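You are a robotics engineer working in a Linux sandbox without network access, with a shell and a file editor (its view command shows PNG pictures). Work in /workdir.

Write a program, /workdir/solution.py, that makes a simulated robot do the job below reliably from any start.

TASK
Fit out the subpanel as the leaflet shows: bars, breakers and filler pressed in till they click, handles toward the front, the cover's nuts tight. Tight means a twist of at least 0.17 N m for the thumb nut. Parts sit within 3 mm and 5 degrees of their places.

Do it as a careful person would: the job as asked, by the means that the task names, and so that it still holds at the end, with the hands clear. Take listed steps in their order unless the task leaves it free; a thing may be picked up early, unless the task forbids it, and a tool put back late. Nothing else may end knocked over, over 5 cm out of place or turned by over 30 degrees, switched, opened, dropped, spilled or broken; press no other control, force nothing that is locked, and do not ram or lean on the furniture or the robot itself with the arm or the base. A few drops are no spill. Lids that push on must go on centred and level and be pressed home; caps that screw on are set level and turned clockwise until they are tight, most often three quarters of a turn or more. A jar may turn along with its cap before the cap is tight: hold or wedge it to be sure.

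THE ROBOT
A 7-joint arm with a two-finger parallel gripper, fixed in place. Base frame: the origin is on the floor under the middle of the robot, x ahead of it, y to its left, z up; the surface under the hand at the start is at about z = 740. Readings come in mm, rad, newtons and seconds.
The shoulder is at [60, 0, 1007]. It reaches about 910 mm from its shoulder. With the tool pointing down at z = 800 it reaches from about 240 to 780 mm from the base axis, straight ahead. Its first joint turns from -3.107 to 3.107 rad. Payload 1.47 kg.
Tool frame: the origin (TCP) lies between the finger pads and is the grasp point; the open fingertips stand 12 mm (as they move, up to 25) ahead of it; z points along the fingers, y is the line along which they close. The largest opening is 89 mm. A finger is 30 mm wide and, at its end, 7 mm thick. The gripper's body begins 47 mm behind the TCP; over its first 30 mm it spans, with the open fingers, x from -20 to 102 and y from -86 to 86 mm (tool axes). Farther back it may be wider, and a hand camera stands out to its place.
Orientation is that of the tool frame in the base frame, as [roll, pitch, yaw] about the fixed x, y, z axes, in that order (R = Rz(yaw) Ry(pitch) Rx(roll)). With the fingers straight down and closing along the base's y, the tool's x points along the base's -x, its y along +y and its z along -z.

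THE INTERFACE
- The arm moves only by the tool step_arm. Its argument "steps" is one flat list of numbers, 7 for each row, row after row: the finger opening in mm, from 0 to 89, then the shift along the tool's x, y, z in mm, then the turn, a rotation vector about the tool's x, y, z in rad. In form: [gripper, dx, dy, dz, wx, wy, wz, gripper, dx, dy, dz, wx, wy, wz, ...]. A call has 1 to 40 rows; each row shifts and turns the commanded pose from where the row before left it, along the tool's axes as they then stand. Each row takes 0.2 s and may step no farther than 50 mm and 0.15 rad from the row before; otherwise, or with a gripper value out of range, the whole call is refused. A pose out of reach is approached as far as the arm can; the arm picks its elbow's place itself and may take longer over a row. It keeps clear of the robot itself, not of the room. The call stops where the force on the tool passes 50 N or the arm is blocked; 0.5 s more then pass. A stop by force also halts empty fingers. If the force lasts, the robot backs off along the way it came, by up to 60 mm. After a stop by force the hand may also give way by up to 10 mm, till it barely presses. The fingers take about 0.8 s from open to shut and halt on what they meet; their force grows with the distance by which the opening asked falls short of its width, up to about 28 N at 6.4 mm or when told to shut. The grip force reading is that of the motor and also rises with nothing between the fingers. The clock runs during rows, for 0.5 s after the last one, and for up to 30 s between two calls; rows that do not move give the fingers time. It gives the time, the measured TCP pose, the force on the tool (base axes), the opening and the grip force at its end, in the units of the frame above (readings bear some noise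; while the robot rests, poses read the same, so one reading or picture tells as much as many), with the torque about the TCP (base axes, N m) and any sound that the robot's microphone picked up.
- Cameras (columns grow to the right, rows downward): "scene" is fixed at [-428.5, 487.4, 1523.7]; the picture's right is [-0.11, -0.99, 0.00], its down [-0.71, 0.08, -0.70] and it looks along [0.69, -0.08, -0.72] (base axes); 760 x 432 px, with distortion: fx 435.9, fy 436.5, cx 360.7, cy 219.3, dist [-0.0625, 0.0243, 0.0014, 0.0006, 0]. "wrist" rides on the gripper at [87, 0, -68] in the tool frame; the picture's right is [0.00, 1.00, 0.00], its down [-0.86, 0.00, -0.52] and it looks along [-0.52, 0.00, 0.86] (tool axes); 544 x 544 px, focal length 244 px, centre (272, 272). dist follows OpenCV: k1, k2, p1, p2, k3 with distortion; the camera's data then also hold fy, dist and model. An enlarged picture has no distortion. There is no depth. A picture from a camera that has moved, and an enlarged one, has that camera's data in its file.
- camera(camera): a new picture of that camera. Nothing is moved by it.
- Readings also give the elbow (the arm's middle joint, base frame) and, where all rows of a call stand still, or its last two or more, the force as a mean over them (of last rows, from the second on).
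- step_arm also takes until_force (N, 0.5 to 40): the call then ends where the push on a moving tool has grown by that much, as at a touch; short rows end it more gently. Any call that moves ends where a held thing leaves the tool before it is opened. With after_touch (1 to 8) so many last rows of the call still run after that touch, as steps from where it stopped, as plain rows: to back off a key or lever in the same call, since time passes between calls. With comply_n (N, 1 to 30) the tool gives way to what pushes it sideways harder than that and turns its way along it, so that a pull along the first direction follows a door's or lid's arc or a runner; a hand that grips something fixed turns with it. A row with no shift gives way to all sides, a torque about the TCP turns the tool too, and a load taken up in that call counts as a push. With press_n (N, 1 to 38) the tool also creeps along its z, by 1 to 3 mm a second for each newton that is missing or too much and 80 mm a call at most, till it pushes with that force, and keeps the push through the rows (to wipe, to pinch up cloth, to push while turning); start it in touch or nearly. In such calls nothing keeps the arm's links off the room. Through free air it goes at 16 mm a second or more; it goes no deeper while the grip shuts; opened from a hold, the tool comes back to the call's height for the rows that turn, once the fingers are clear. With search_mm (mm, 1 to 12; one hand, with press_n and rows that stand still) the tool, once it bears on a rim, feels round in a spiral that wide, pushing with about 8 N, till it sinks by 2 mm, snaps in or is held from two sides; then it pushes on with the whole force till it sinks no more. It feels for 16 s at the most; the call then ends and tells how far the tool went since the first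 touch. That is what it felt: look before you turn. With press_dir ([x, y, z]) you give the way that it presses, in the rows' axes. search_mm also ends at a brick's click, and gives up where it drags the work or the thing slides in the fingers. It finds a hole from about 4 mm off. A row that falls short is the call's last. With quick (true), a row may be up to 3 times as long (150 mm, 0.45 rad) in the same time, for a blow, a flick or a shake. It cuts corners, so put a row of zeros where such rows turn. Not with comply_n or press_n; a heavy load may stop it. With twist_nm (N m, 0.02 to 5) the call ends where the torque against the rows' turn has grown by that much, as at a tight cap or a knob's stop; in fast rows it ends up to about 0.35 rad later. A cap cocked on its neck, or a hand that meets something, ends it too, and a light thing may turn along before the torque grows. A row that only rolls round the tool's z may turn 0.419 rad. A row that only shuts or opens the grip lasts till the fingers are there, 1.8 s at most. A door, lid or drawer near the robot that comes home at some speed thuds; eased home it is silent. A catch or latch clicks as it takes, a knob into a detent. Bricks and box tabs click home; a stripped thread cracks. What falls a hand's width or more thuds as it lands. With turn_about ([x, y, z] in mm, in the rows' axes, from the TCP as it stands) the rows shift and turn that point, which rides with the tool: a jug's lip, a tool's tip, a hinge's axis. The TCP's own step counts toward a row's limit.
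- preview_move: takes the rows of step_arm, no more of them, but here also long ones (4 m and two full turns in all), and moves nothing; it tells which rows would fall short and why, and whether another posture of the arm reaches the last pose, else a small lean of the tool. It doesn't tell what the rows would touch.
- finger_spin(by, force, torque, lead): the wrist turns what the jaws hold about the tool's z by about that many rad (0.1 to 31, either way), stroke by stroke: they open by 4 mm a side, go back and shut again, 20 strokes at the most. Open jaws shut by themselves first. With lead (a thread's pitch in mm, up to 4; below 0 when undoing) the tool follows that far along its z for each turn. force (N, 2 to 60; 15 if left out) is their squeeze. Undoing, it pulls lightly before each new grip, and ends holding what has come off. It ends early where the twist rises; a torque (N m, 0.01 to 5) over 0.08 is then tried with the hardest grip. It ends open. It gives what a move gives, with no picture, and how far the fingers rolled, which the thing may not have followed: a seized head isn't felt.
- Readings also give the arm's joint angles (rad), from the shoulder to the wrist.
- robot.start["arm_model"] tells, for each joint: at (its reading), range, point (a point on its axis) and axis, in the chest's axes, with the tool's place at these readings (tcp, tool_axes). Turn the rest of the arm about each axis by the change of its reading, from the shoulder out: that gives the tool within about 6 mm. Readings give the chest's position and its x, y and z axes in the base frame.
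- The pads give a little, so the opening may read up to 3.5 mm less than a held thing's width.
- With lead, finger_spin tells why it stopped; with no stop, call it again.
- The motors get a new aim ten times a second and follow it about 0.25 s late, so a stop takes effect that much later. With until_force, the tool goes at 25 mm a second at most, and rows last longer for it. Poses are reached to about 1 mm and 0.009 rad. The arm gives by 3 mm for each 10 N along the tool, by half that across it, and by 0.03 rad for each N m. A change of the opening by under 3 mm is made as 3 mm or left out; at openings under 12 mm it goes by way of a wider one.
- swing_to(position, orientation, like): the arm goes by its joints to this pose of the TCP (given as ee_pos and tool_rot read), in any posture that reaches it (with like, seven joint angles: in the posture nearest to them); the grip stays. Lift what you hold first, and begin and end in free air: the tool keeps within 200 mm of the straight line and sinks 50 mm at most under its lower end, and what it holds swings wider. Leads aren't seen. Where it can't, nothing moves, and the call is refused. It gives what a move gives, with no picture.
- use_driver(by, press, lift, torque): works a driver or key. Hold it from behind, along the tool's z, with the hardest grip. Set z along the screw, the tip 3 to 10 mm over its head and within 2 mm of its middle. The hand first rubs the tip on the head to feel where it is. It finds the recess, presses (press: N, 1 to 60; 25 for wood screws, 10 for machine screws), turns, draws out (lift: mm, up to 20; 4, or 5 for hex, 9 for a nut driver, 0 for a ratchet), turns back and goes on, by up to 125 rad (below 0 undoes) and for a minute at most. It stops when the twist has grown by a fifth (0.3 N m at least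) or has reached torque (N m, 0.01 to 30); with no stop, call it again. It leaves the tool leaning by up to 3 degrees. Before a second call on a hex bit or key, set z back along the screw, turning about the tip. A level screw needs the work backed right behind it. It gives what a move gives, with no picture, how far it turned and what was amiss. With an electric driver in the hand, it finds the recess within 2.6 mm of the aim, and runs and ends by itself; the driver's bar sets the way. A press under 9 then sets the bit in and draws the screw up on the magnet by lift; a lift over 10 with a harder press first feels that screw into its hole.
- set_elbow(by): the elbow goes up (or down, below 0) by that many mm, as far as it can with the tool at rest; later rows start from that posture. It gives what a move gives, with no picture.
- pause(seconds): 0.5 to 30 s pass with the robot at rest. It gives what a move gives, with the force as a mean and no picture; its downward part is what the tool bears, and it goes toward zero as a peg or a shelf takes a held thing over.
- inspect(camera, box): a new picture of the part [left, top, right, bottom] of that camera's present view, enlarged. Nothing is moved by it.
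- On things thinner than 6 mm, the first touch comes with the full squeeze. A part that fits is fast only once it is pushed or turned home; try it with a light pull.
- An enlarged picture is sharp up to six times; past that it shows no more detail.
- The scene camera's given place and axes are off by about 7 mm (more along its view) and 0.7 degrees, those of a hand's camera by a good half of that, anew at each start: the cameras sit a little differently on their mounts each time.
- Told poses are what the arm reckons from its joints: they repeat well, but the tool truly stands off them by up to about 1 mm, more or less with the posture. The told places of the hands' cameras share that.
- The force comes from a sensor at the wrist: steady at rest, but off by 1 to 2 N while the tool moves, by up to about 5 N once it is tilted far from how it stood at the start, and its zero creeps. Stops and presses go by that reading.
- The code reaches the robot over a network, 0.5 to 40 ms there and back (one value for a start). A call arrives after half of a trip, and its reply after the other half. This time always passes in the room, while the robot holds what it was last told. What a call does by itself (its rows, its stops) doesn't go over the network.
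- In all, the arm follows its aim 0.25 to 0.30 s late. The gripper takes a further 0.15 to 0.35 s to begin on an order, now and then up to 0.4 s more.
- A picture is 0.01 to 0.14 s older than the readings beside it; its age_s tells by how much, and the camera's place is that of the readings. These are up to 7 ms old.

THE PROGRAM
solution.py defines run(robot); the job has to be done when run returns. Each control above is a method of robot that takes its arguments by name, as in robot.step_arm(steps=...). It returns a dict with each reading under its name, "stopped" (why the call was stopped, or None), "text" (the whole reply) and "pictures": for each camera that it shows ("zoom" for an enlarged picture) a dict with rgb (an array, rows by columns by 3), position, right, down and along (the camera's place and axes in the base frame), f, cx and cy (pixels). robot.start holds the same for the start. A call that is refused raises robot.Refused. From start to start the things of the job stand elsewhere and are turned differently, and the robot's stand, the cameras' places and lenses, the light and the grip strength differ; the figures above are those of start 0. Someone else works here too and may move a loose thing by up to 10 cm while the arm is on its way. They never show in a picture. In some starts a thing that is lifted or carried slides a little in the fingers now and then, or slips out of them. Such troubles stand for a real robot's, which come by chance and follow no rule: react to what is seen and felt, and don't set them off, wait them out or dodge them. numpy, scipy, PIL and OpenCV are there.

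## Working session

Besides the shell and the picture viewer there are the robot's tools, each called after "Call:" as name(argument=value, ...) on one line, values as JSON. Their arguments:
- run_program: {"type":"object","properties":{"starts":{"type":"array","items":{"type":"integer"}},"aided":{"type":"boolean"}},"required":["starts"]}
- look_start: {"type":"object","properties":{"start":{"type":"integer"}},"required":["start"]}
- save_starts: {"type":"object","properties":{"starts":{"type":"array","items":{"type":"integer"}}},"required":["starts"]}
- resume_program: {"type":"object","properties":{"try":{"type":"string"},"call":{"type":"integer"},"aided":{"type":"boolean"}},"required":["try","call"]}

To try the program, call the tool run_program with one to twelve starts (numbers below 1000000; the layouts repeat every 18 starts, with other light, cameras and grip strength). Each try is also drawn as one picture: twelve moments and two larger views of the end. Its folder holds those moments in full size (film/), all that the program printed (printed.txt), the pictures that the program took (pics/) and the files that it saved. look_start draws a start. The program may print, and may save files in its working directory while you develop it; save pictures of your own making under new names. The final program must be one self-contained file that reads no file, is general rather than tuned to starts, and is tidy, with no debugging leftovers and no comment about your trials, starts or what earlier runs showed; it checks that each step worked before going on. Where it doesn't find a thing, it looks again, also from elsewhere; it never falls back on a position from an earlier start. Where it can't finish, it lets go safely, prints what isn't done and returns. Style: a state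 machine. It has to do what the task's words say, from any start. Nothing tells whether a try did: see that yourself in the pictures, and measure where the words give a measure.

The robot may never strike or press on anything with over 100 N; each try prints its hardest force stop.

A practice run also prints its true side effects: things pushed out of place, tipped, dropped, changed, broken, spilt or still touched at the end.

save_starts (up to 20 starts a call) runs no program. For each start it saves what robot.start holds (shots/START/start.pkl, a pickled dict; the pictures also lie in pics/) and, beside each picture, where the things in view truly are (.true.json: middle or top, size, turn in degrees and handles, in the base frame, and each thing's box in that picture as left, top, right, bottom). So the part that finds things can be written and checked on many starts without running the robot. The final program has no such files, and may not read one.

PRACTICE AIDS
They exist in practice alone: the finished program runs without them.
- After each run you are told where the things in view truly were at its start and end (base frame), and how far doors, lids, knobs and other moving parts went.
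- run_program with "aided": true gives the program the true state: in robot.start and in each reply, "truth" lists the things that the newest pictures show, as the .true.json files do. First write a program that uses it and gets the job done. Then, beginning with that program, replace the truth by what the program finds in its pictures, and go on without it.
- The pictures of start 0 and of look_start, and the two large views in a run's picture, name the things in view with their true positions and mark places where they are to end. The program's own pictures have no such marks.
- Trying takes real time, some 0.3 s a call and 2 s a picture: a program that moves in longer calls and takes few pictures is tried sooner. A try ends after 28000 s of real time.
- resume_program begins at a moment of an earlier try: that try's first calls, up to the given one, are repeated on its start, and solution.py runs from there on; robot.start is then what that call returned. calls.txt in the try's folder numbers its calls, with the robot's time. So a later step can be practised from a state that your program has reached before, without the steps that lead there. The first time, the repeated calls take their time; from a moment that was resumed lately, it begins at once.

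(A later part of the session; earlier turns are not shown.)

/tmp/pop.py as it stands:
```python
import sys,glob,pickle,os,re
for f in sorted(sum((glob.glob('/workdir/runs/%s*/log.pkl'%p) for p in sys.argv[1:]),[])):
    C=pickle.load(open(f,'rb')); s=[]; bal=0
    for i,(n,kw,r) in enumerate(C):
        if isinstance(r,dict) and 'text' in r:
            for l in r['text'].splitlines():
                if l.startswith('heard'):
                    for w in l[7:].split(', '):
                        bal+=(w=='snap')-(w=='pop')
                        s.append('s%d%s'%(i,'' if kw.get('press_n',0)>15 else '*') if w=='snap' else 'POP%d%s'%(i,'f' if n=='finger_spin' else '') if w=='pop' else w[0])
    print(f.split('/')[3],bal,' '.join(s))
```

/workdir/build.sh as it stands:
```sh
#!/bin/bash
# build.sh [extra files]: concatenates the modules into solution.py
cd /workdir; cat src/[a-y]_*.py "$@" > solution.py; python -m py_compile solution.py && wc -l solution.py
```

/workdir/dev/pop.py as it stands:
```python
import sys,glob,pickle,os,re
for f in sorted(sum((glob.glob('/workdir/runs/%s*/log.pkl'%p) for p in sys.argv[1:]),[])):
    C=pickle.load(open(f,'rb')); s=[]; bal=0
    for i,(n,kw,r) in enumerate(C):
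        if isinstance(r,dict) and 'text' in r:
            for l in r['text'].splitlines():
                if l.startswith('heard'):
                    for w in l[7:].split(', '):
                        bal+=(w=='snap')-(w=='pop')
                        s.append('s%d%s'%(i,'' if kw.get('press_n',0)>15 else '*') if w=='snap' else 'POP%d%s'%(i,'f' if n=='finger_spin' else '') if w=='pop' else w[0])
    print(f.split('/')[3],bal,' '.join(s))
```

```bash
cd /workdir; cat src/d_arm.py; cat dev/mkres.py; cat dev/log.py
```

```text
# ---------------------------------------------------------------- the arm

class Setback(Exception):
    """A step didn't work out."""


class NoWay(Setback):
    """A move was not made, because it can't be."""


LEEWAY = 0.08       # by which a joint may pass the range that plans keep to


class Kinematics:
    """The arm's joints, in postures with the elbow about upright."""

    LOW = np.array([-2.3, -1.0, -1.0, 0.65, -2.2, -0.8, -2.93])
    HIGH = np.array([2.3, 1.6, 1.0, 3.0, 2.2, 2.6, 2.93])

    def __init__(self, start):
        model = start['arm_model']
        chest = pose(start['chest position'], np.transpose(start['chest axes']))
        self.at = np.array(model['at'])
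        self.points = apply(chest, model['point'])
        self.axes = np.array([unit(chest[:3, :3] @ axis) for axis in model['axis']])
        self.tool = chest @ pose(model['tcp'], Rotation.from_matrix(np.transpose(model['tool_axes'])).as_matrix())
        self.shoulder = self.points[0]

    def chain(self, joints):
        """The tool's pose, and a point and the axis of each joint."""
        R, t, points, axes = np.eye(3), np.zeros(3), [], []
        for point, axis, angle in zip(self.points, self.axes, joints - self.at):
            points.append(R @ point + t)
            axes.append(R @ axis)
            R = R @ cv2.Rodrigues(axis * angle)[0]
            t = points[-1] - R @ point
        return pose(t, R) @ self.tool, np.array(points), np.array(axes)

    def solve(self, T, near=None, leeway=0.0):
        """The joints for a pose, well within their ranges, or None. With leeway they may come closer to the ends."""
        if near is None:
            joints = np.array([heading(T[:3, 3] - 200 * T[:3, 2] - self.shoulder), 0.2, 0, 1.7, 0, 1.2, 0])
            joints[6] = heading(self.chain(joints)[0][:3, :3].T @ T[:3, 0])
        else:
            joints = np.array(near, float)
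        for step in range(30):
            now, points, axes = self.chain(joints)
            error = np.r_[(T - now)[:3, 3] / 300, cv2.Rodrigues(T[:3, :3] @ now[:3, :3].T)[0].ravel()]
            if near is None and step == 5:
                joints[6] = (joints[6] + np.pi) % (2 * np.pi) - np.pi
            if np.abs(error).max() < 1e-3 and step > 5:
                return joints if ((joints > self.LOW - leeway) & (joints < self.HIGH + leeway)).all() else None
            excess = joints[6] - np.clip(joints[6], -2.8, 2.8)
            wish = -np.array([0, 0, joints[2], 0, joints[4], 0, excess]) * (step < 12)
            ease = np.array([1, 1, 0.05, 1, 0.5, 1, 0.005 if excess and step >= 5 else 1])
            J = np.vstack([np.cross(axes, now[:3, 3] - points).T / 300, axes.T])
            change = wish + ease * (J.T @ np.linalg.solve(J * ease @ J.T + 1e-5 * np.eye(6), error - J @ wish))
            joints += change * min(1, 0.6 / (np.abs(change).max() + 1e-9))
        return None

    def reach_spare(self, T):
        """About how much farther out than T the arm reaches."""
        shoulder = apply(inverse(T), self.shoulder)
        return 638 - np.hypot(np.hypot(*shoulder[:2]) - 76, shoulder[2] + 247)

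    def balls(self, joints):
        """The tool's pose, and the centres and radii of balls that hold the forearm and wrist."""
        T, points, axes = self.chain(joints)
        forearm = np.linspace(points[3], points[5], 6)[:5]
        wrist = points[5] + np.outer(both(22), axes[5])
        housing = apply(T, np.outer((-165, -215, -260), EZ))
        return T, np.vstack([forearm, wrist, housing]), np.repeat((75, 56, 47), (5, 2, 3))

    @staticmethod
    def between(start, goal, step):
        """The postures on the way between two others, so close that no part of the arm goes much over a step."""
        way = np.abs(goal - start) @ (800, 700, 400, 550, 300, 350, 240)
        return np.linspace(start, goal, int(way / step) + 3)[1:-1]

    def straight(self, start, goal):
        """Postures from one to another, so many that a tool that tilts keeps to the line between them; or None."""
        a, b = self.chain(start)[0], self.chain(goal)[0]
        way = np.linspace(start, goal, 9)
        tilt = np.linalg.norm(np.diff([self.chain(joints)[0][:3, 2] for joints in way], axis=0), axis=1).sum()
        shares = np.linspace(0, 1, 2 + int(tilt / 0.45))[1:-1]
        vias = [self.solve(pose(a[:3, 3] + share * (b - a)[:3, 3], self.chain(joints)[0][:3, :3]), joints, LEEWAY)
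                for share, joints in zip(shares, start + np.outer(shares, goal - start))]
        return None if any(via is None for via in vias) else [start, *vias, goal]

    @staticmethod
    def effort(start, goal):
        """How much the wrist has to turn between two postures, and how cramped it is in the second."""
        return (np.abs(goal - start) @ (0, 0, 0.5, 0, 0.3, 0, 0.4)
                + ramp(abs(goal[6]), 2.3, 2.9) + ramp(abs(goal[4]), 1.5, 2.2) + 2 * ramp(abs(goal[5]), 0.45, 0.1))

    def outward(self, point):
        return level(heading(point - self.shoulder))


class Arm:
    """The robot's controls, with its latest readings."""

    def __init__(self, robot):
        self.robot = robot
        self.kinematics = Kinematics(robot.start)
        self.mount = np.eye(4)
        self.grip = OPEN
        self.clicks = self.pops = 0     # how often a part was heard to click home, and to come loose
        self.width = None               # of the thing in the fingers
        self.note(robot.start)
        self.lens = View(robot.start['pictures']['wrist'], self.tool, self.opening, self.mount)

    def note(self, reply):
        self.tool = pose(reply['ee_pos'], Rotation.from_euler('xyz', reply['tool_rot']).as_matrix())
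        self.joints = np.array(reply['joint angles'])
        self.force, self.moment = np.array(reply['wrist_force']), np.array(reply['moment'])
        self.opening = reply['finger_gap']
        self.stopped = reply['stopped']
        heard = ' '.join(line for line in reply['text'].splitlines() if line.startswith('heard'))
        self.clicks += heard.count('snap') + heard.count('click')
        self.pops += heard.count('pop')

    def call(self, control, **arguments):
        try:
            self.note(getattr(self.robot, control)(**arguments))
        except self.robot.Refused as refusal:
            raise NoWay(f'{control} was refused: {refusal}') from None
        if self.width and (self.opening < self.width - 4.5 or 'left the tool' in str(self.stopped)):
            self.width = None
            raise Setback('the thing slipped out of the fingers')

    def rows(self, rows, **options):
        for first in range(0, len(rows), 40):
            steps = [float(v) for row in rows[first:first + 40] for v in (self.grip, *row)]
            self.call('step_arm', steps=steps, **options)
            if self.stopped:
                break

    def stay(self, rows, **options):
        self.rows(np.zeros((rows, 6)), **options)

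    def jaws(self, opening):
        self.grip, self.width = float(np.clip(opening, 0, OPEN)), None
        self.stay(1)

    def grasp(self, width):
        """Shuts the fingers on a thing of this width. From then on, losing it is a setback.
        The tips advance as they close from wide, so on a wide thing they first feel whether it is there."""
        for opening in (width - 8, 0) if width > 40 else (0,):
            self.jaws(opening)
            if not -4.5 < self.opening - width < 3:
                raise Setback('the fingers did not close on the thing as they should')
        self.width = width

    def line(self, T, step=40.0, **options):
        """Moves straight by the difference between T and where the tool stands."""
        change = inverse(self.tool) @ T
        travel, spin = change[:3, 3], rotation_vector(change)
        n = int(max(np.linalg.norm(travel) / step, np.linalg.norm(spin) / 0.12)) + 1
        self.rows([np.r_[turn(-spin * i / n)[:3, :3] @ travel, spin] / n for i in range(n)], **options)

    def off(self, T):
        """How far the tool is from T; a turn counts as the way it makes at 80 mm."""
        change = inverse(self.tool) @ T
        return max(np.linalg.norm(change[:3, 3]), 80 * np.linalg.norm(rotation_vector(change)))

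    def settle(self, T, point=(0, 0, 0), within=0.3):
        """Goes to T in free air and corrects till a point of the tool's frame is where it belongs."""
        if self.off(T) > within:
            self.line(T)
        for _ in range(4):
            error = apply(T, point) - apply(self.tool, point)
            if self.stopped or np.linalg.norm(error) < within:
                break
            self.line(moved(self.tool, error))
        if self.stopped or self.off(T) > 5:
            raise Setback(f'the hand did not get there ({self.stopped})')

    def ease(self, T, point, idle):
        """Like settle, but where the force differs sideways from its idle reading, the tool gives way instead.
        Tells whether it did."""
        touched = False
        for _ in range(4):
            push = (self.force - idle) * (1, 1, 0)
            touched |= np.linalg.norm(push) > 1.3
            error = 0.35 * push if touched else (apply(T, point) - apply(self.tool, point)) * (1, 1, 0)
            if np.linalg.norm(error) < 0.3:
                break
            self.line(moved(self.tool, error))
        return touched

    def roll(self, angle, step=0.4, lead=0.0, **options):
        """Turns about the tool's z, and goes along it by lead for each turn."""
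        n = int(abs(angle) / step) + 1
        self.rows([np.r_[EZ * lead / (2 * np.pi), EZ] * angle / n] * n, **options)

    def sink(self, T, step, force=4.0):
        """Goes down to T unless it touches something on the way; tells whether it did."""
        self.line(T, step, until_force=force)
        return bool(self.stopped)

    def press(self, force, rows=8, **options):
        """Pushes straight down."""
        self.stay(rows, press_n=force, press_dir=(-self.tool[2, :3]).tolist(), **options)

    def swing(self, T, joints):
        """Goes to T by the joints; where the robot refuses that, by rows along the same way."""
        try:
            self.call('swing_to', position=T[:3, 3].tolist(), like=joints.tolist(),
                      orientation=Rotation.from_matrix(T[:3, :3]).as_euler('xyz').tolist())
        except NoWay:
            print('  swing refused')  #dbg
            way = self.kinematics.between(self.joints, joints, 30)
            stops = [self.tool] + [self.kinematics.chain(posture)[0] for posture in way] + [T]
            changes = [inverse(a) @ b for a, b in zip(stops, stops[1:])]
            self.rows([np.r_[change[:3, 3], rotation_vector(change)] for change in changes])
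        if self.stopped:
            raise Setback(f'the arm was stopped ({self.stopped})')
        if self.off(T) > 8:
            raise NoWay('the arm fell short')

    def look(self, points=None):
        """A picture of the hand's camera, enlarged to take in the given points."""
        self.call('pause', seconds=0.5)
        if points is None:
            reply = self.robot.camera(camera='wrist')
        else:
            width = self.lens.size.min()
            pixels = np.clip(self.lens.pixels(apply(inverse(self.tool @ CAMERA @ self.mount), points)), 0, width)
            side = int(np.clip(np.ptp(pixels, axis=0).max(), width / 4, width))
            corner = np.clip((pixels.min(0) + pixels.max(0) - side) / 2, 0, width - side).astype(int)
            reply = self.robot.inspect(camera='wrist', box=np.r_[corner, corner + side].tolist())
        return View(next(iter(reply['pictures'].values())), self.tool, self.opening, self.mount)


def aiming(target, distance, side, lean=-CAMERA_PITCH):
    """The hand's pose in which its camera has the target in the middle of its picture."""
    T = leaning(side, lean)
    return moved(T, target - apply(T @ CAMERA, EZ * distance))
"""mkres.py RUN NDONE [extra python]: writes /tmp/res.py, a harness that goes on after NDONE tasks; prints the call to resume at"""
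import sys,glob,pickle,re
import numpy as np
d,n=sys.argv[1],int(sys.argv[2])
P,M=pickle.load(open(sorted(glob.glob(f'/workdir/runs/{d}/ref*.pkl'))[-1],'rb'))
calls=[int(l[1:l.index(']')]) for l in open(f'/workdir/runs/{d}/dbg.txt') if 'Done:' in l]
start=pickle.load(open(f'/workdir/runs/{d}/log.pkl','rb'))[0][2]
open('/tmp/res.py','w').write(f'''

_Job = Job
def _resume(robot):
    robot.start.update({ {k:np.array(start[k]).tolist() if k!='arm_model' else {a:np.array(b).tolist() for a,b in start[k].items()} for k in ('arm_model','chest position','chest axes')}!r})
    r0 = robot.pause(seconds=0.5); robot.start.update({{k: v for k, v in r0.items() if not k.startswith('chest')}}); robot.start['pictures'] = robot.camera(camera='wrist')['pictures']
    j = Job(robot); arm, room = j.arm, j.room
    j.panel, arm.mount = np.array({P.tolist()}), np.array({M.tolist()})
    room.fixed, room.floor = [(BOX, j.panel)], j.panel[2, 3]
    room.boards = [(board_shape(1100), j.panel @ shift(-550, 135))]
    for task in TASKS[:{n}]:
        j.thing = Thing(task.kind, j.panel @ shift(*task.seat)); room.fixed.append(j.thing.solid); j.todo.pop(0)
        j.clipped += [j.thing] * bool(HANDLING[task.kind].press)
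    arm.clicks = len(j.clipped)
    j.box_stands = [s for i in range(4) for s in itertools.islice(room.viewpoints(apply(j.panel, EZ * 40), 300, unit(0.45 * j.panel[:3, :3] @ level(i * np.pi / 2) - EZ)), 1)]
    j.box_before = j.box_views(); j.planner = Planner(room, j.panel, j.random)
    _dump('ref', (j.panel, arm.mount))
    j.find_box = j.survey
    {sys.argv[3] if len(sys.argv)>3 else ''}
    j.run()
_run = _resume
''')
print('resume at',calls[n-1])


# ---- dev logger
import pickle, time, traceback
class Logged:
    def __init__(s, robot):
        s.r = robot; s.Refused = robot.Refused; s.start = robot.start; s.calls = [('start', {}, s.pack(robot.start))]
    def pack(s, rep):
        rep = dict(rep)
        rep['pictures'] = {k: dict(p, rgb=cv2.imencode('.png', np.ascontiguousarray(p['rgb'][..., :3]))[1]) for k, p in rep.get('pictures', {}).items()}
        return rep
    def __getattr__(s, name):
        def f(**kw):
            try:
                rep = getattr(s.r, name)(**kw)
            except s.Refused as e:
                s.calls.append((name, kw, str(e))); raise
            s.calls.append((name, kw, s.pack(rep)))
            return rep
        return f
_run = run
_print = print
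_log = []
def print(*a):
    with open('dbg.txt', 'a') as f: _print('[%d]' % (len(_log[0].calls) - 1), *a, file=f)
    if str(a[0]).startswith(('Not done', 'The subpanel')): _print(*a)
def xyt(T): return np.r_[T[:3,3],heading(T[:3,0])/DEG]
def run(robot):
    np.set_printoptions(suppress=True, precision=2, linewidth=170)
    r = Logged(robot); _log[:] = [r]; t = time.process_time()
    try:
        _run(r)
    except Exception:
        _print(traceback.format_exc())
    finally:
        pickle.dump(r.calls, open('log.pkl', 'wb'))
        _print('cpu', round(time.process_time() - t), 'calls', len(r.calls), 'pics', sum(1 for c in r.calls if isinstance(c[2], dict) and c[2]['pictures']))
_plan = Planner.plan
def _logged_plan(self, thing, task):
    r = self.room; t = time.process_time()
    name = lambda s: [k for k, v in SHAPES.items() if v is s][0]
    state = dict(panel=self.panel, clearings=self.clearings, floor=r.floor, fixed=[(name(s), T) for s, T in r.fixed[1:]], boards=[(s.high[0] - 10, T) for s, T in r.boards],
                 stand=[T for s, T in r.stand], loose=[(x.kind, x.pose.copy()) for x in r.loose], thing=r.loose.index(thing), task=TASKS.index(task))
    pickle.dump(state, open('plan%d.pkl' % (len(_log[0].calls) - 1), 'wb'))
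    return _plan(self, thing, task)
Planner.plan = _logged_plan
def _dump(name, x): pickle.dump(x, open('%s%d.pkl' % (name, len(_log[0].calls) - 1), 'wb'))
```

```bash
cd /workdir; ./build.sh dev/log.py; cp -r src /tmp/src_v9
```

```text
2457 solution.py
```

Call:
run_program(starts=[58,61])

```text
start 58: the program ran to its end; ended at 1475 s after 1000 calls; force stops 0; side effects: none; picture: runs/034_start58/film.png
truly, at the start (base frame, mm): panel cover middle [145.0, 704.0, 769.0], turned -135.0 degrees; terminal bar middle [155.0, 447.0, 749.0], turned -50.0 degrees; terminal bar middle [302.0, 376.0, 749.0], turned -58.0 degrees; double breaker middle [699.0, 260.0, 774.0], turned -60.0 degrees; arc fault breaker middle [441.0, 304.0, 774.0], turned -62.0 degrees; single breaker middle [675.0, 389.0, 752.0], turned 46.0 degrees; ground fault breaker middle [590.0, 223.0, 774.0], turned -45.0 degrees; single breaker middle [553.0, 290.0, 752.0], turned 22.0 degrees; arc fault breaker middle [580.0, 429.0, 774.0], turned -54.0 degrees; filler plate middle [641.0, 186.0, 750.0], turned -57.0 degrees; thumb nut middle [360.0, 236.0, 747.0], turned -102.0 degrees; thumb nut middle [473.0, 242.0, 747.0], turned -28.0 degrees
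truly, at the end (base frame, mm): panel cover middle [374.0, 517.0, 821.0], turned -45.0 degrees; double breaker middle [339.0, 588.0, 796.0], turned -45.0 degrees; arc fault breaker middle [366.0, 562.0, 796.0], turned -45.0 degrees; single breaker middle [420.0, 508.0, 796.0], turned -45.0 degrees; ground fault breaker middle [402.0, 526.0, 796.0], turned -45.0 degrees; single breaker middle [384.0, 544.0, 796.0], turned -45.0 degrees; arc fault breaker middle [438.0, 490.0, 796.0], turned -45.0 degrees; filler plate middle [457.0, 472.0, 817.0], turned -45.0 degrees; thumb nut middle [281.0, 596.0, 819.0], turned -73.0 degrees; thumb nut middle [455.0, 422.0, 819.0], turned 16.0 degrees; subpanel leaflet middle [459.0, 844.0, 873.0], turned -52.0 degrees
The subpanel is fitted out.
cpu 44 calls 1001 pics 167

start 61: the program ran to its end; ended at 1305 s after 883 calls; force stops 0; side effects: none; picture: runs/034_start61/film.png
truly, at the start (base frame, mm): panel cover middle [191.0, 584.0, 769.0], turned 34.0 degrees; terminal bar middle [271.0, 284.0, 745.0], turned -100.0 degrees; terminal bar middle [405.0, 185.0, 749.0], turned -53.0 degrees; double breaker middle [735.0, 44.0, 765.0], turned -149.0 degrees; arc fault breaker middle [558.0, 177.0, 774.0], turned -56.0 degrees; single breaker middle [705.0, 222.0, 774.0], turned -53.0 degrees; ground fault breaker middle [620.0, 13.0, 774.0], turned -64.0 degrees; single breaker middle [634.0, 155.0, 774.0], turned -18.0 degrees; arc fault breaker middle [640.0, 285.0, 774.0], turned -67.0 degrees; filler plate middle [355.0, 254.0, 750.0], turned 128.0 degrees; thumb nut middle [453.0, 130.0, 747.0], turned -33.0 degrees; thumb nut middle [497.0, 108.0, 747.0], turned -14.0 degrees
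truly, at the end (base frame, mm): panel cover middle [446.0, 374.0, 821.0], turned -45.0 degrees; double breaker middle [410.0, 447.0, 796.0], turned -45.0 degrees; arc fault breaker middle [437.0, 420.0, 796.0], turned -45.0 degrees; single breaker middle [491.0, 366.0, 796.0], turned -45.0 degrees; ground fault breaker middle [473.0, 384.0, 796.0], turned -45.0 degrees; single breaker middle [455.0, 402.0, 796.0], turned -45.0 degrees; arc fault breaker middle [509.0, 348.0, 796.0], turned -45.0 degrees; filler plate middle [528.0, 330.0, 817.0], turned 135.0 degrees; thumb nut middle [351.0, 455.0, 819.0], turned 32.0 degrees; thumb nut middle [525.0, 281.0, 819.0], turned 4.0 degrees; subpanel leaflet middle [553.0, 690.0, 873.0], turned -36.0 degrees
The subpanel is fitted out.
cpu 30 calls 884 pics 130
```

```bash
cd /workdir; grep -E "Setback|plan|Done|drag|survey" runs/034_start58/dbg.txt | cut -c1-200 | tail -40; echo; grep -E "Setback|plan|Done|drag|survey" runs/034_start61/dbg.txt | cut -c1-200 | head -20; python dev/pop.py 034; ls runs | grep 033
```

```text
[75] survey 9 2 12 of 12 []
[82] plan terminal bar (array([ 520., -120.,    0.]), array([0., 0., 1.])) from [  48.   -149.89    9.7 ] lean [0, 0] 80 89 False
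[107] plan terminal bar final from [ 520.61 -120.06    8.9 ] lean [0, 0] 10 28 False
[147] Done: left terminal bar
[159] plan terminal bar final from [-106.57 -203.63    9.29] lean [0, 0] 10 28 False
[202] Done: right terminal bar
[209] plan double breaker final from [410.1   48.45  33.08] lean [0, 0] 42 60 False
[252] Done: double breaker in slot 1-2
[259] plan arc fault breaker final from [ 197.4  -102.91   33.03] lean [0, 0] 42 60 False
[308] Done: arc fault breaker in slot 3
[315] plan arc fault breaker final from [207.26  83.79  33.01] lean [0, 0] 42 60 False
[334] Setback in lower: the thing slipped out of the fingers
[364] survey 9 2 7 of 8 ['arc fault breaker']
[403] Done: arc fault breaker in slot 7
[410] plan single breaker (array([ 520., -120.,    0.]), array([0., 0., 1.])) from [285.94 -34.16  11.75] lean [25, -65] 74 82 False
[442] plan single breaker final from [ 521.49 -121.16   33.42] lean [0, 0] 42 60 False
[488] Done: single breaker in slot 4
[495] plan ground fault breaker final from [360.03 -54.49  33.27] lean [0, 0] 42 60 False
[548] Done: ground fault breaker in slot 5
[555] plan single breaker (array([ 520., -120.,    0.]), array([0., 0., 1.])) from [301.72 122.43  11.2 ] lean [25, -65] 74 88 False
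[567] Setback in carry: the thing slipped out of the fingers
[597] survey 9 2 5 of 5 []
[604] plan single breaker (array([265.,  60.,   0.]), array([0., 0., 1.])) from [379.06  42.3   10.96] lean [25, -65] 74 88 False
[632] plan single breaker final from [266.86  59.1   33.22] lean [0, 0] 42 60 False
[683] Done: single breaker in slot 6
[690] plan panel cover final from [-295.3   -29.87   28.56] lean [-12, -12] 8 30 False
[726] Done: cover
[733] plan thumb nut final from [ 187.69 -207.88    6.86] lean [0, 0] 24 40 False
[819] Done: left thumb nut
[826] plan thumb nut final from [ 262.88 -124.13    6.95] lean [0, 0] 24 40 False
[837] Setback in carry: the thing slipped out of the fingers
[867] survey 9 2 2 of 2 []
[874] plan thumb nut final from [229.34 -86.98   6.97] lean [0, 0] 24 40 False
[959] Done: right thumb nut
[966] plan filler plate final from [421.2  -44.81   8.77] lean [0, 0] 6 20 False
[1000] Done: filler in slot 8

[75] survey 9 2 12 of 12 []
[82] plan terminal bar final from [ 106.33 -162.6     8.35] lean [0, 0] 10 28 False
[121] Done: left terminal bar
[128] plan terminal bar (array([ 475., -150.,    0.]), array([ 0., -0.,  1.])) from [ -59.38 -187.79    3.88] lean [-60, 14] 80 89 False
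[157] plan terminal bar final from [ 475.45 -152.82    8.94] lean [0, 0] 10 28 False
[193] Done: right terminal bar
[200] plan double breaker (array([ 490., -105.,    0.]), array([0., 0., 1.])) from [438.98 -28.35  24.43] lean [0, -70] 74 88 False
[232] plan double breaker final from [ 494.91 -111.3    33.41] lean [0, 0] 42 60 False
[270] Done: double breaker in slot 1-2
[277] plan arc fault breaker final from [219.46 -59.62  33.49] lean [0, 0] 42 60 False
[325] Done: arc fault breaker in slot 3
[332] plan arc fault breaker final from [201.54  74.6   33.58] lean [0, 0] 42 60 False
[375] Done: arc fault breaker in slot 7
[382] plan single breaker final from [288.99 -21.88  33.15] lean [0, 0] 42 60 False
[429] Done: single breaker in slot 4
[436] plan ground fault breaker final from [ 379.16 -131.42   33.67] lean [0, 0] 42 60 False
[488] Done: ground fault breaker in slot 5
[495] plan single breaker final from [292.25  76.02  33.54] lean [0, 0] 42 60 False
[543] Done: single breaker in slot 6
[550] plan panel cover final from [-327.57  -32.28   29.21] lean [0, 0] 8 30 False
034_start58 9 s130 s185 s235 s291 s388 s471 s531 s668 s983
034_start61 9 s104 s176 s253 s308 s358 s412 s471 s528 s866
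```

```bash
cd /workdir; python dev/mkres.py 032_start61 0 "j.todo[1:] = []; j.trouble_spot = apply(j.panel, (-43, -80, 20))"; ./build.sh dev/log.py /tmp/res.py; sed -n 95,104p runs/032_start61/calls.txt | cut -c1-160
```

```text
resume at 0
2478 solution.py
95 120.5 s step_arm
96 121.5 s step_arm
97 122.6 s step_arm
98 126.3 s swing_to
99 127.2 s step_arm
100 131.1 s step_arm
101 132.8 s step_arm
102 135.0 s swing_to
103 136.0 s pause
104 136.1 s camera
```

Call:
resume_program(try="032_start61", call=101)

```text
start 61: the program ran to its end; ended at 285 s after 116 calls; force stops 0; side effects: none; picture: runs/035_start61/film.png
truly, at the start (base frame, mm): panel cover middle [191.0, 584.0, 769.0], turned 34.0 degrees; terminal bar middle [271.0, 284.0, 745.0], turned -100.0 degrees; terminal bar middle [405.0, 185.0, 749.0], turned -53.0 degrees; double breaker middle [735.0, 44.0, 765.0], turned -149.0 degrees; arc fault breaker middle [558.0, 177.0, 774.0], turned -56.0 degrees; single breaker middle [705.0, 222.0, 774.0], turned -53.0 degrees; ground fault breaker middle [620.0, 13.0, 774.0], turned -64.0 degrees; single breaker middle [634.0, 155.0, 774.0], turned -18.0 degrees; arc fault breaker middle [640.0, 285.0, 774.0], turned -67.0 degrees; filler plate middle [355.0, 254.0, 750.0], turned 128.0 degrees; thumb nut middle [453.0, 130.0, 747.0], turned -33.0 degrees; thumb nut middle [497.0, 108.0, 747.0], turned -14.0 degrees
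truly, at the end (base frame, mm): panel cover middle [191.0, 584.0, 769.0], turned 34.0 degrees; terminal bar middle [364.0, 371.0, 771.0], turned -45.0 degrees; terminal bar middle [359.0, 348.0, 760.0], turned 132.0 degrees; double breaker middle [735.0, 44.0, 765.0], turned -149.0 degrees; arc fault breaker middle [558.0, 177.0, 774.0], turned -56.0 degrees; single breaker middle [705.0, 222.0, 774.0], turned -53.0 degrees; ground fault breaker middle [620.0, 13.0, 774.0], turned -64.0 degrees; single breaker middle [634.0, 155.0, 774.0], turned -18.0 degrees; arc fault breaker middle [640.0, 285.0, 774.0], turned -67.0 degrees; filler plate middle [355.0, 254.0, 750.0], turned 128.0 degrees; thumb nut middle [453.0, 130.0, 747.0], turned -33.0 degrees; thumb nut middle [497.0, 108.0, 747.0], turned -14.0 degrees; subpanel leaflet middle [553.0, 690.0, 873.0], turned -36.0 degrees
The subpanel is fitted out.
cpu 4 calls 117 pics 25
```

```bash
cd /workdir; python dev/mkres.py 032_start61 0 "j.todo[2:] = []; j.trouble_spot = apply(j.panel, (-43, -80, 20))"; ./build.sh dev/log.py /tmp/res.py
```

```text
resume at 0
2478 solution.py
```

Call:
resume_program(try="032_start61", call=101)

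```text
start 61: the program ran to its end; ended at 1949 s after 1249 calls; force stops 0; side effects: none; picture: runs/036_start61/film.png
truly, at the start (base frame, mm): panel cover middle [191.0, 584.0, 769.0], turned 34.0 degrees; terminal bar middle [271.0, 284.0, 745.0], turned -100.0 degrees; terminal bar middle [405.0, 185.0, 749.0], turned -53.0 degrees; double breaker middle [735.0, 44.0, 765.0], turned -149.0 degrees; arc fault breaker middle [558.0, 177.0, 774.0], turned -56.0 degrees; single breaker middle [705.0, 222.0, 774.0], turned -53.0 degrees; ground fault breaker middle [620.0, 13.0, 774.0], turned -64.0 degrees; single breaker middle [634.0, 155.0, 774.0], turned -18.0 degrees; arc fault breaker middle [640.0, 285.0, 774.0], turned -67.0 degrees; filler plate middle [355.0, 254.0, 750.0], turned 128.0 degrees; thumb nut middle [453.0, 130.0, 747.0], turned -33.0 degrees; thumb nut middle [497.0, 108.0, 747.0], turned -14.0 degrees
truly, at the end (base frame, mm): panel cover middle [191.0, 584.0, 769.0], turned 34.0 degrees; terminal bar middle [364.0, 371.0, 771.0], turned -45.0 degrees; terminal bar middle [359.0, 348.0, 760.0], turned 132.0 degrees; double breaker middle [735.0, 44.0, 765.0], turned -149.0 degrees; arc fault breaker middle [528.0, 155.0, 752.0], turned 91.0 degrees; single breaker middle [705.0, 222.0, 774.0], turned -53.0 degrees; ground fault breaker middle [620.0, 13.0, 774.0], turned -64.0 degrees; single breaker middle [641.0, 169.0, 774.0], turned -22.0 degrees; arc fault breaker middle [640.0, 285.0, 774.0], turned -67.0 degrees; filler plate middle [355.0, 254.0, 750.0], turned 128.0 degrees; thumb nut middle [453.0, 130.0, 747.0], turned -33.0 degrees; thumb nut middle [497.0, 108.0, 747.0], turned -14.0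 degrees
Not done: right terminal bar
cpu 160 calls 1250 pics 347
```

```bash
cd /workdir; cut -c1-220 runs/036_start61/dbg.txt | head -70
```

```text
[43] survey 9 2 1 of 2 ['terminal bar']
[56]   seek ['terminal bar'] []
[56]   oddities [array([  22., -149.]), array([ 179., -168.]), array([220., -61.]), array([ 225., -152.]), array([200.,  76.]), array([290., -19.]), array([293.,  76.]), array([ 381., -131.]), array([440., -32.])]
[68]   seek ['terminal bar'] [(np.float64(0.16), array([367., 263., 746.]), array([-0.01,  0.96, -0.29])), (np.float64(0.16), array([367., 263., 746.]), array([ 0.01, -0.96, -0.29]))]
[80]   seek ['terminal bar'] []
[92]   seek ['terminal bar'] []
[104]   seek ['terminal bar'] [(np.float64(0.19), array([555., 175., 778.]), array([-0.18, -0.98,  0.01])), (np.float64(0.19), array([555., 175., 778.]), array([0.18, 0.98, 0.01]))]
[111] study terminal bar [-0.  1. -0.] [-0.1   0.2  -1.36] 0.73 [0.97, 0.03]
[111] plan terminal bar (array([ 280., -105.,    0.]), array([ 0., -0.,  1.])) from [ -60.31 -187.18    3.24] lean [-60, 14] 80 89 False
[114]   hover [ 0.7  -0.26  0.11] 0.77 169 [ 1.36 -0.04  0.14  2.67 -1.22  1.16  2.57]
[124]   take [0.42 0.26 0.13] [-1.36 -6.81  3.96] 80.1 [-0.3  0.  -0.2] [ 1.43  0.34  0.04  2.58 -1.38  1.1   2.89]
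[125]   carry 84 5 [-1.4  0.2  0.  -0.5  1.6 -0.5 -0.9]
[132]   set down -0.5445828270104585 [-0.3 -0.2  0.2] [0.07 0.44 0.05 2.14 0.42 0.51 1.58]
[143] study terminal bar [ 0. -0.  1.] [-1.   -3.96 -1.49] 0.75 [0.99, 0.5]
[143]    other terminal bar 0.22 387
[143] plan terminal bar final from [ 282.09 -108.5     7.41] lean [0, 0] 10 28 False
[146]   hover [ 0.41 -0.28  0.04] 0.91 129 [ 0.23  0.27 -0.04  1.99  0.02  0.89  0.44]
[154]   take [ 0.01  0.14 -0.17] [0.41 2.   0.17] 9.9 [-0.5 -0.3 -0.4] [ 0.19  0.46 -0.    2.05  0.    0.64  0.45]
[155]   carry 96 2 [ 0.7 -0.1 -0.   0.2 -0.  -0.  -1.9]
[159]   slide -0.0
[164]   line [ 0.21 -0.44 17.75] [ 0.14  0.   -0.1 ] [ 0.14  0.14 -0.1 ]
[165]   bears [-0.78  0.69 -0.15] [-1.   0.1  0.1] 0
[166]   press 22 0 0 [-55.88 -58.94  54.24] [-7.4 -6.9 22.1] 9.9
[167]   press 29 1 0 [-56.23 -59.29  53.14] [-10.8  -9.6  28.6] 9.9
[184]   check [-0.11  1.29 -0.34] 0.72 605
[184] Done: left terminal bar
[191] study terminal bar [-0.18 -0.98  0.01] [-2.01  4.04  0.14] 0.2 [0.4, 0.11]
[203]   seek ['terminal bar'] [(np.float64(0.2), array([553., 176., 787.]), array([ 0.1 , -0.99, -0.07])), (np.float64(0.14), array([557., 183., 783.]), array([ 0.25, -0.86, -0.44]))]
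[203] plan terminal bar (array([220., -75.,   0.]), array([ 0., -0.,  1.])) from [215.82 -63.91  47.05] lean [30, -55] 80 89 False
[206]   hover [-1.06  1.33 -0.02] 0.27 222 [ 0.14  0.51 -0.01  1.6   0.46  1.36  1.04]
[216]   take [ 1.   -0.39  0.82] [ 2.32 -2.53 -0.49] 75.9 [-1.1 -0.7  2.6] [0.14 0.62 0.   1.71 0.49 1.16 0.94]
[217]   carry 55 2 [-0.1  0.3  0.  -0.4  0.2  0.5 -3.5]
[218]   swing refused
[219] Setback in carry: the thing slipped out of the fingers
[250] survey 9 2 0 of 1 ['terminal bar']
[263]   seek ['terminal bar'] []
[263]   oddities [array([203., -98.]), array([ 226., -151.]), array([ 179., -168.]), array([288.,  33.]), array([200.,  76.]), array([ 380., -134.]), array([  21., -150.]), array([440., -32.]), array([ -82., -159.]), arr
[275]   seek ['terminal bar'] [(np.float64(0.26), array([517., 187., 759.]), array([ 0.01,  0.37, -0.93])), (np.float64(0.25), array([519., 187., 760.]), array([ 0.01,  0.37, -0.93]))]
[282] study terminal bar [ 0.01  0.37 -0.93] [-4.03 -0.87 -0.44] 0.28 [0.5, 0.02]
[294]   seek ['terminal bar'] [(np.float64(0.29), array([519., 188., 759.]), array([-0.  , -0.37, -0.93])), (np.float64(0.27), array([515., 187., 759.]), array([-0.01, -0.41, -0.91]))]
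[294] plan terminal bar (array([ 318., -109.,    5.]), array([-0., -1.,  0.])) from [183.58 -79.74  18.45] lean [0, -50] 80 89 False
[297]   hover [0.15 1.06 0.01] 0.39 170 [ 0.36  0.21  0.05  2.07 -0.02  0.86 -1.27]
[302] Setback in take: the fingers did not close on the thing as they should
[333] survey 9 2 0 of 1 ['terminal bar']
[346]   seek ['terminal bar'] []
[346]   oddities [array([204., -94.]), array([ 226., -150.]), array([ 178., -167.]), array([287.,  -2.]), array([199.,  76.]), array([  22., -148.]), array([293.,  76.]), array([ 382., -130.]), array([441., -32.]), array
[358]   seek ['terminal bar'] [(np.float64(0.26), array([524., 187., 758.]), array([-0.  , -0.27, -0.96])), (np.float64(0.26), array([524., 187., 758.]), array([ 0.  ,  0.27, -0.96]))]
[365] study terminal bar [-0.   -0.27 -0.96] [0.75 0.17 0.02] 0.21 [0.5, 0.28]
[377]   seek ['terminal bar'] [(np.float64(0.29), array([517., 187., 759.]), array([-0.01, -0.38, -0.92])), (np.float64(0.28), array([523., 188., 759.]), array([-0.  , -0.39, -0.92]))]
[377] plan terminal bar (array([ 314., -113.,    5.]), array([ 0., -1.,  0.])) from [182.24 -82.    18.86] lean [-5, 29] 80 89 False
[380]   hover [-0.67 -1.57  0.01] 0.79 72 [ 0.46  0.22 -0.03  2.05 -0.09  0.91  1.96]
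[386] Setback in take: the fingers did not close on the thing as they should
[417] survey 9 2 0 of 1 ['terminal bar']
[430]   seek ['terminal bar'] []
[430]   oddities [array([202., -98.]), array([ 226., -150.]), array([ 179., -167.]), array([286.,  -3.]), array([199.,  74.]), array([  22., -149.]), array([293.,  75.]), array([ 379., -133.]), array([441., -32.]), array
[442]   seek ['terminal bar'] [(np.float64(0.26), array([520., 186., 758.]), array([-0.  , -0.26, -0.97])), (np.float64(0.25), array([514., 186., 760.]), array([ 0.02,  0.42, -0.91]))]
[449] study terminal bar [-0.   -0.26 -0.97] [ 0.46 -1.44  0.04] 0.34 [0.5, 0.23]
[461]   seek ['terminal bar'] [(np.float64(0.28), array([513., 186., 759.]), array([ 0.01,  0.41, -0.91])), (np.float64(0.28), array([514., 186., 759.]), array([ 0.01,  0.41, -0.91]))]
[461] plan terminal bar (array([ 318., -109.,    5.]), array([-0.,  1., -0.])) from [180.45 -84.72  18.75] lean [0, -33] 80 89 False
[464]   hover [-1.35  0.35  0.  ] 0.48 166 [ 0.38  0.19  0.02  2.09 -0.01  0.86 -1.27]
[469] Setback in take: the fingers did not close on the thing as they should
[500] survey 9 2 0 of 1 ['terminal bar']
[513]   seek ['terminal bar'] []
[513]   oddities [array([ 201., -101.]), array([ 225., -150.]), array([ 179., -167.]), array([286.,  -2.]), array([201.,  76.]), array([  21., -149.]), array([292.,  77.]), array([ 379., -133.]), array([ -82., -159.]), a
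[525]   seek ['terminal bar'] [(np.float64(0.25), array([515., 186., 760.]), array([ 0.01,  0.4 , -0.91])), (np.float64(0.25), array([509., 185., 760.]), array([-0.02, -0.41, -0.91]))]
[532] study terminal bar [ 0.01  0.4  -0.91] [ 1.51 -2.02 -0.47] 0.31 [0.5, 0.18]
[544]   seek ['terminal bar'] [(np.float64(0.27), array([515., 186., 759.]), array([-0.01, -0.4 , -0.92])), (np.float64(0.27), array([512., 186., 759.]), array([-0.01, -0.4 , -0.92]))]
[544] plan terminal bar (array([306., -97.,   5.]), array([-0.,  1.,  0.])) from [181.89 -83.79  18.71] lean [20, -60] 80 89 False
[547]   hover [0.06 1.84 0.01] 0.48 165 [ 0.3   0.18 -0.06  2.16  0.5   0.83  1.34]
[555] Setback in take: the fingers did not close on the thing as they should
```

```bash
cd /workdir; sed -n 1,75p src/c_vision.py; sed -n 30,52p runs/034_start61/calls.txt | cut -c1-80; head -3 runs/034_start61/dbg.txt
```

```text
# ---------------------------------------------------------------- pictures

BENCH_TINT = np.array([0.18, 0.0, -0.42])
SHADE = 0.4  # how much darker an upright face is than a level one
PAINTS = {
    'wood': lambda light, yellow, red: (ramp(yellow, 0.18, 0.3) * ramp(yellow, 0.75, 0.62) * ramp(light, -1.0, -0.7)
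                                        * ramp(yellow - red, 0.07, 0.14) * ramp(red, -0.05, 0.05)),
    'black': lambda light, yellow, red: ramp(light, -0.1, -0.55),
    'grey': lambda light, yellow, red: ramp(light, -0.65, -0.35) * ramp(light, 0.22, 0.05) * ramp(yellow, 0.35, 0.2),
    'white': lambda light, yellow, red: ramp(light, 0.0, 0.22) * ramp(yellow, 0.35, 0.2),
    'metal': lambda light, yellow, red: ramp(light, -0.9, -0.5) * ramp(yellow, 0.35, 0.2),
    'yellow': lambda light, yellow, red: ramp(yellow, 0.42, 0.7),
    'blue': lambda light, yellow, red: ramp(yellow, -0.08, -0.35),
    'red': lambda light, yellow, red: ramp(red, 0.25, 0.6),
    'green': lambda light, yellow, red: ramp(red, -0.08, -0.3),
}


class View:
    """A picture of the hand's camera. mount is how the camera sits off its nominal pose."""

    def __init__(self, picture, tool, opening, mount):
        self.rgb = np.ascontiguousarray(picture['rgb'][..., :3])
        self.camera = tool @ CAMERA @ mount
        self.f = float(picture['f'])
        self.centre = np.array([picture['cx'], picture['cy']], float) - 0.5
        self.tool, self.opening = tool, round(opening)
        self.size = np.array(self.rgb.shape[1::-1])
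        self.hand = np.minimum(cv2.distanceTransform(1 - self.draw_hand(), cv2.DIST_L2, 3), 1e4) * 110 / self.f
        self.smooth = cv2.GaussianBlur(self.rgb.astype(np.float32), (0, 0), 0.8) + 14
        self.logs = np.log(self.smooth)

    @cached_property
    def colours(self):
        """Each pixel's brightness against the bench's, its yellowness and its redness."""
        red, green, blue = np.moveaxis(self.logs, 2, 0)
        bench = (red - blue > 0.25) & (red > green) & (red - green < 0.35) & ~self.hand_mask()
        usual = np.median(self.logs[bench], axis=0) if bench.mean() > 0.02 else self.logs.mean() + BENCH_TINT
        red, green, blue = np.moveaxis(self.logs - usual + BENCH_TINT, 2, 0)
        return np.dstack([green, green - blue, red - green]).astype(np.float32)

    @cached_property
    def wood(self):
        return cv2.morphologyEx(PAINTS['wood'](*np.moveaxis(self.colours, 2, 0)), cv2.MORPH_OPEN, np.ones((3, 3)))

    def pixels(self, local):
        """The pixels of points given in the camera's frame."""
        return self.centre + self.f * local[..., :2] / np.maximum(local[..., 2:], 1.0)

    def project(self, points):
        return self.pixels(apply(inverse(self.camera), points))

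    def inside(self, pixels, border=3):
        return ((pixels > border) & (pixels < self.size - 1 - border)).all(-1)

    def outline(self, T, corners):
        """The outline of a convex solid in the picture, for drawing with 3 bits of fraction."""
        pixels = np.clip(self.project(apply(T, corners)), -4000, 4000)
        return cv2.convexHull(np.round(pixels * 8).astype(np.int32))

    def draw(self, canvas, T, shape, value=1):
        for piece in shape.pieces:
            if apply(inverse(self.camera) @ T, piece.corners)[:, 2].min() > 1:
                cv2.fillConvexPoly(canvas, self.outline(T, piece.corners), value, shift=3)
        return canvas

    def blank(self):
        return np.zeros(self.rgb.shape[:2], np.uint8)

    def draw_hand(self):
        mask = self.draw(self.blank(), self.tool, finger_shape(self.opening))
        mask[max(0, int(self.centre[1] + 0.72 * self.f)):] = 1
        return mask

30 38.5 s pause
31 38.5 s inspect
32 40.2 s swing_to
33 41.3 s pause
34 41.3 s inspect
35 43.5 s step_arm
36 45.2 s swing_to
37 46.2 s pause
38 46.3 s inspect
39 48.5 s swing_to
40 49.6 s pause
41 49.6 s inspect
42 54.0 s swing_to
43 55.1 s pause
44 55.1 s inspect
45 57.6 s swing_to
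46 58.6 s pause
47 58.6 s inspect
48 59.4 s step_arm
49 61.8 s swing_to
50 62.9 s pause
51 62.9 s camera
52 65.5 s swing_to
[34] calibrated [445.65 374.79 740.07 -45.02] [-0.24  0.89 -8.04] 0.6396863841512924 9
[75] survey 9 2 12 of 12 []
[82] study terminal bar [0. 0. 1.] [ 0.16  0.3  -0.9 ] 0.72 [0.99, 0.5]
```

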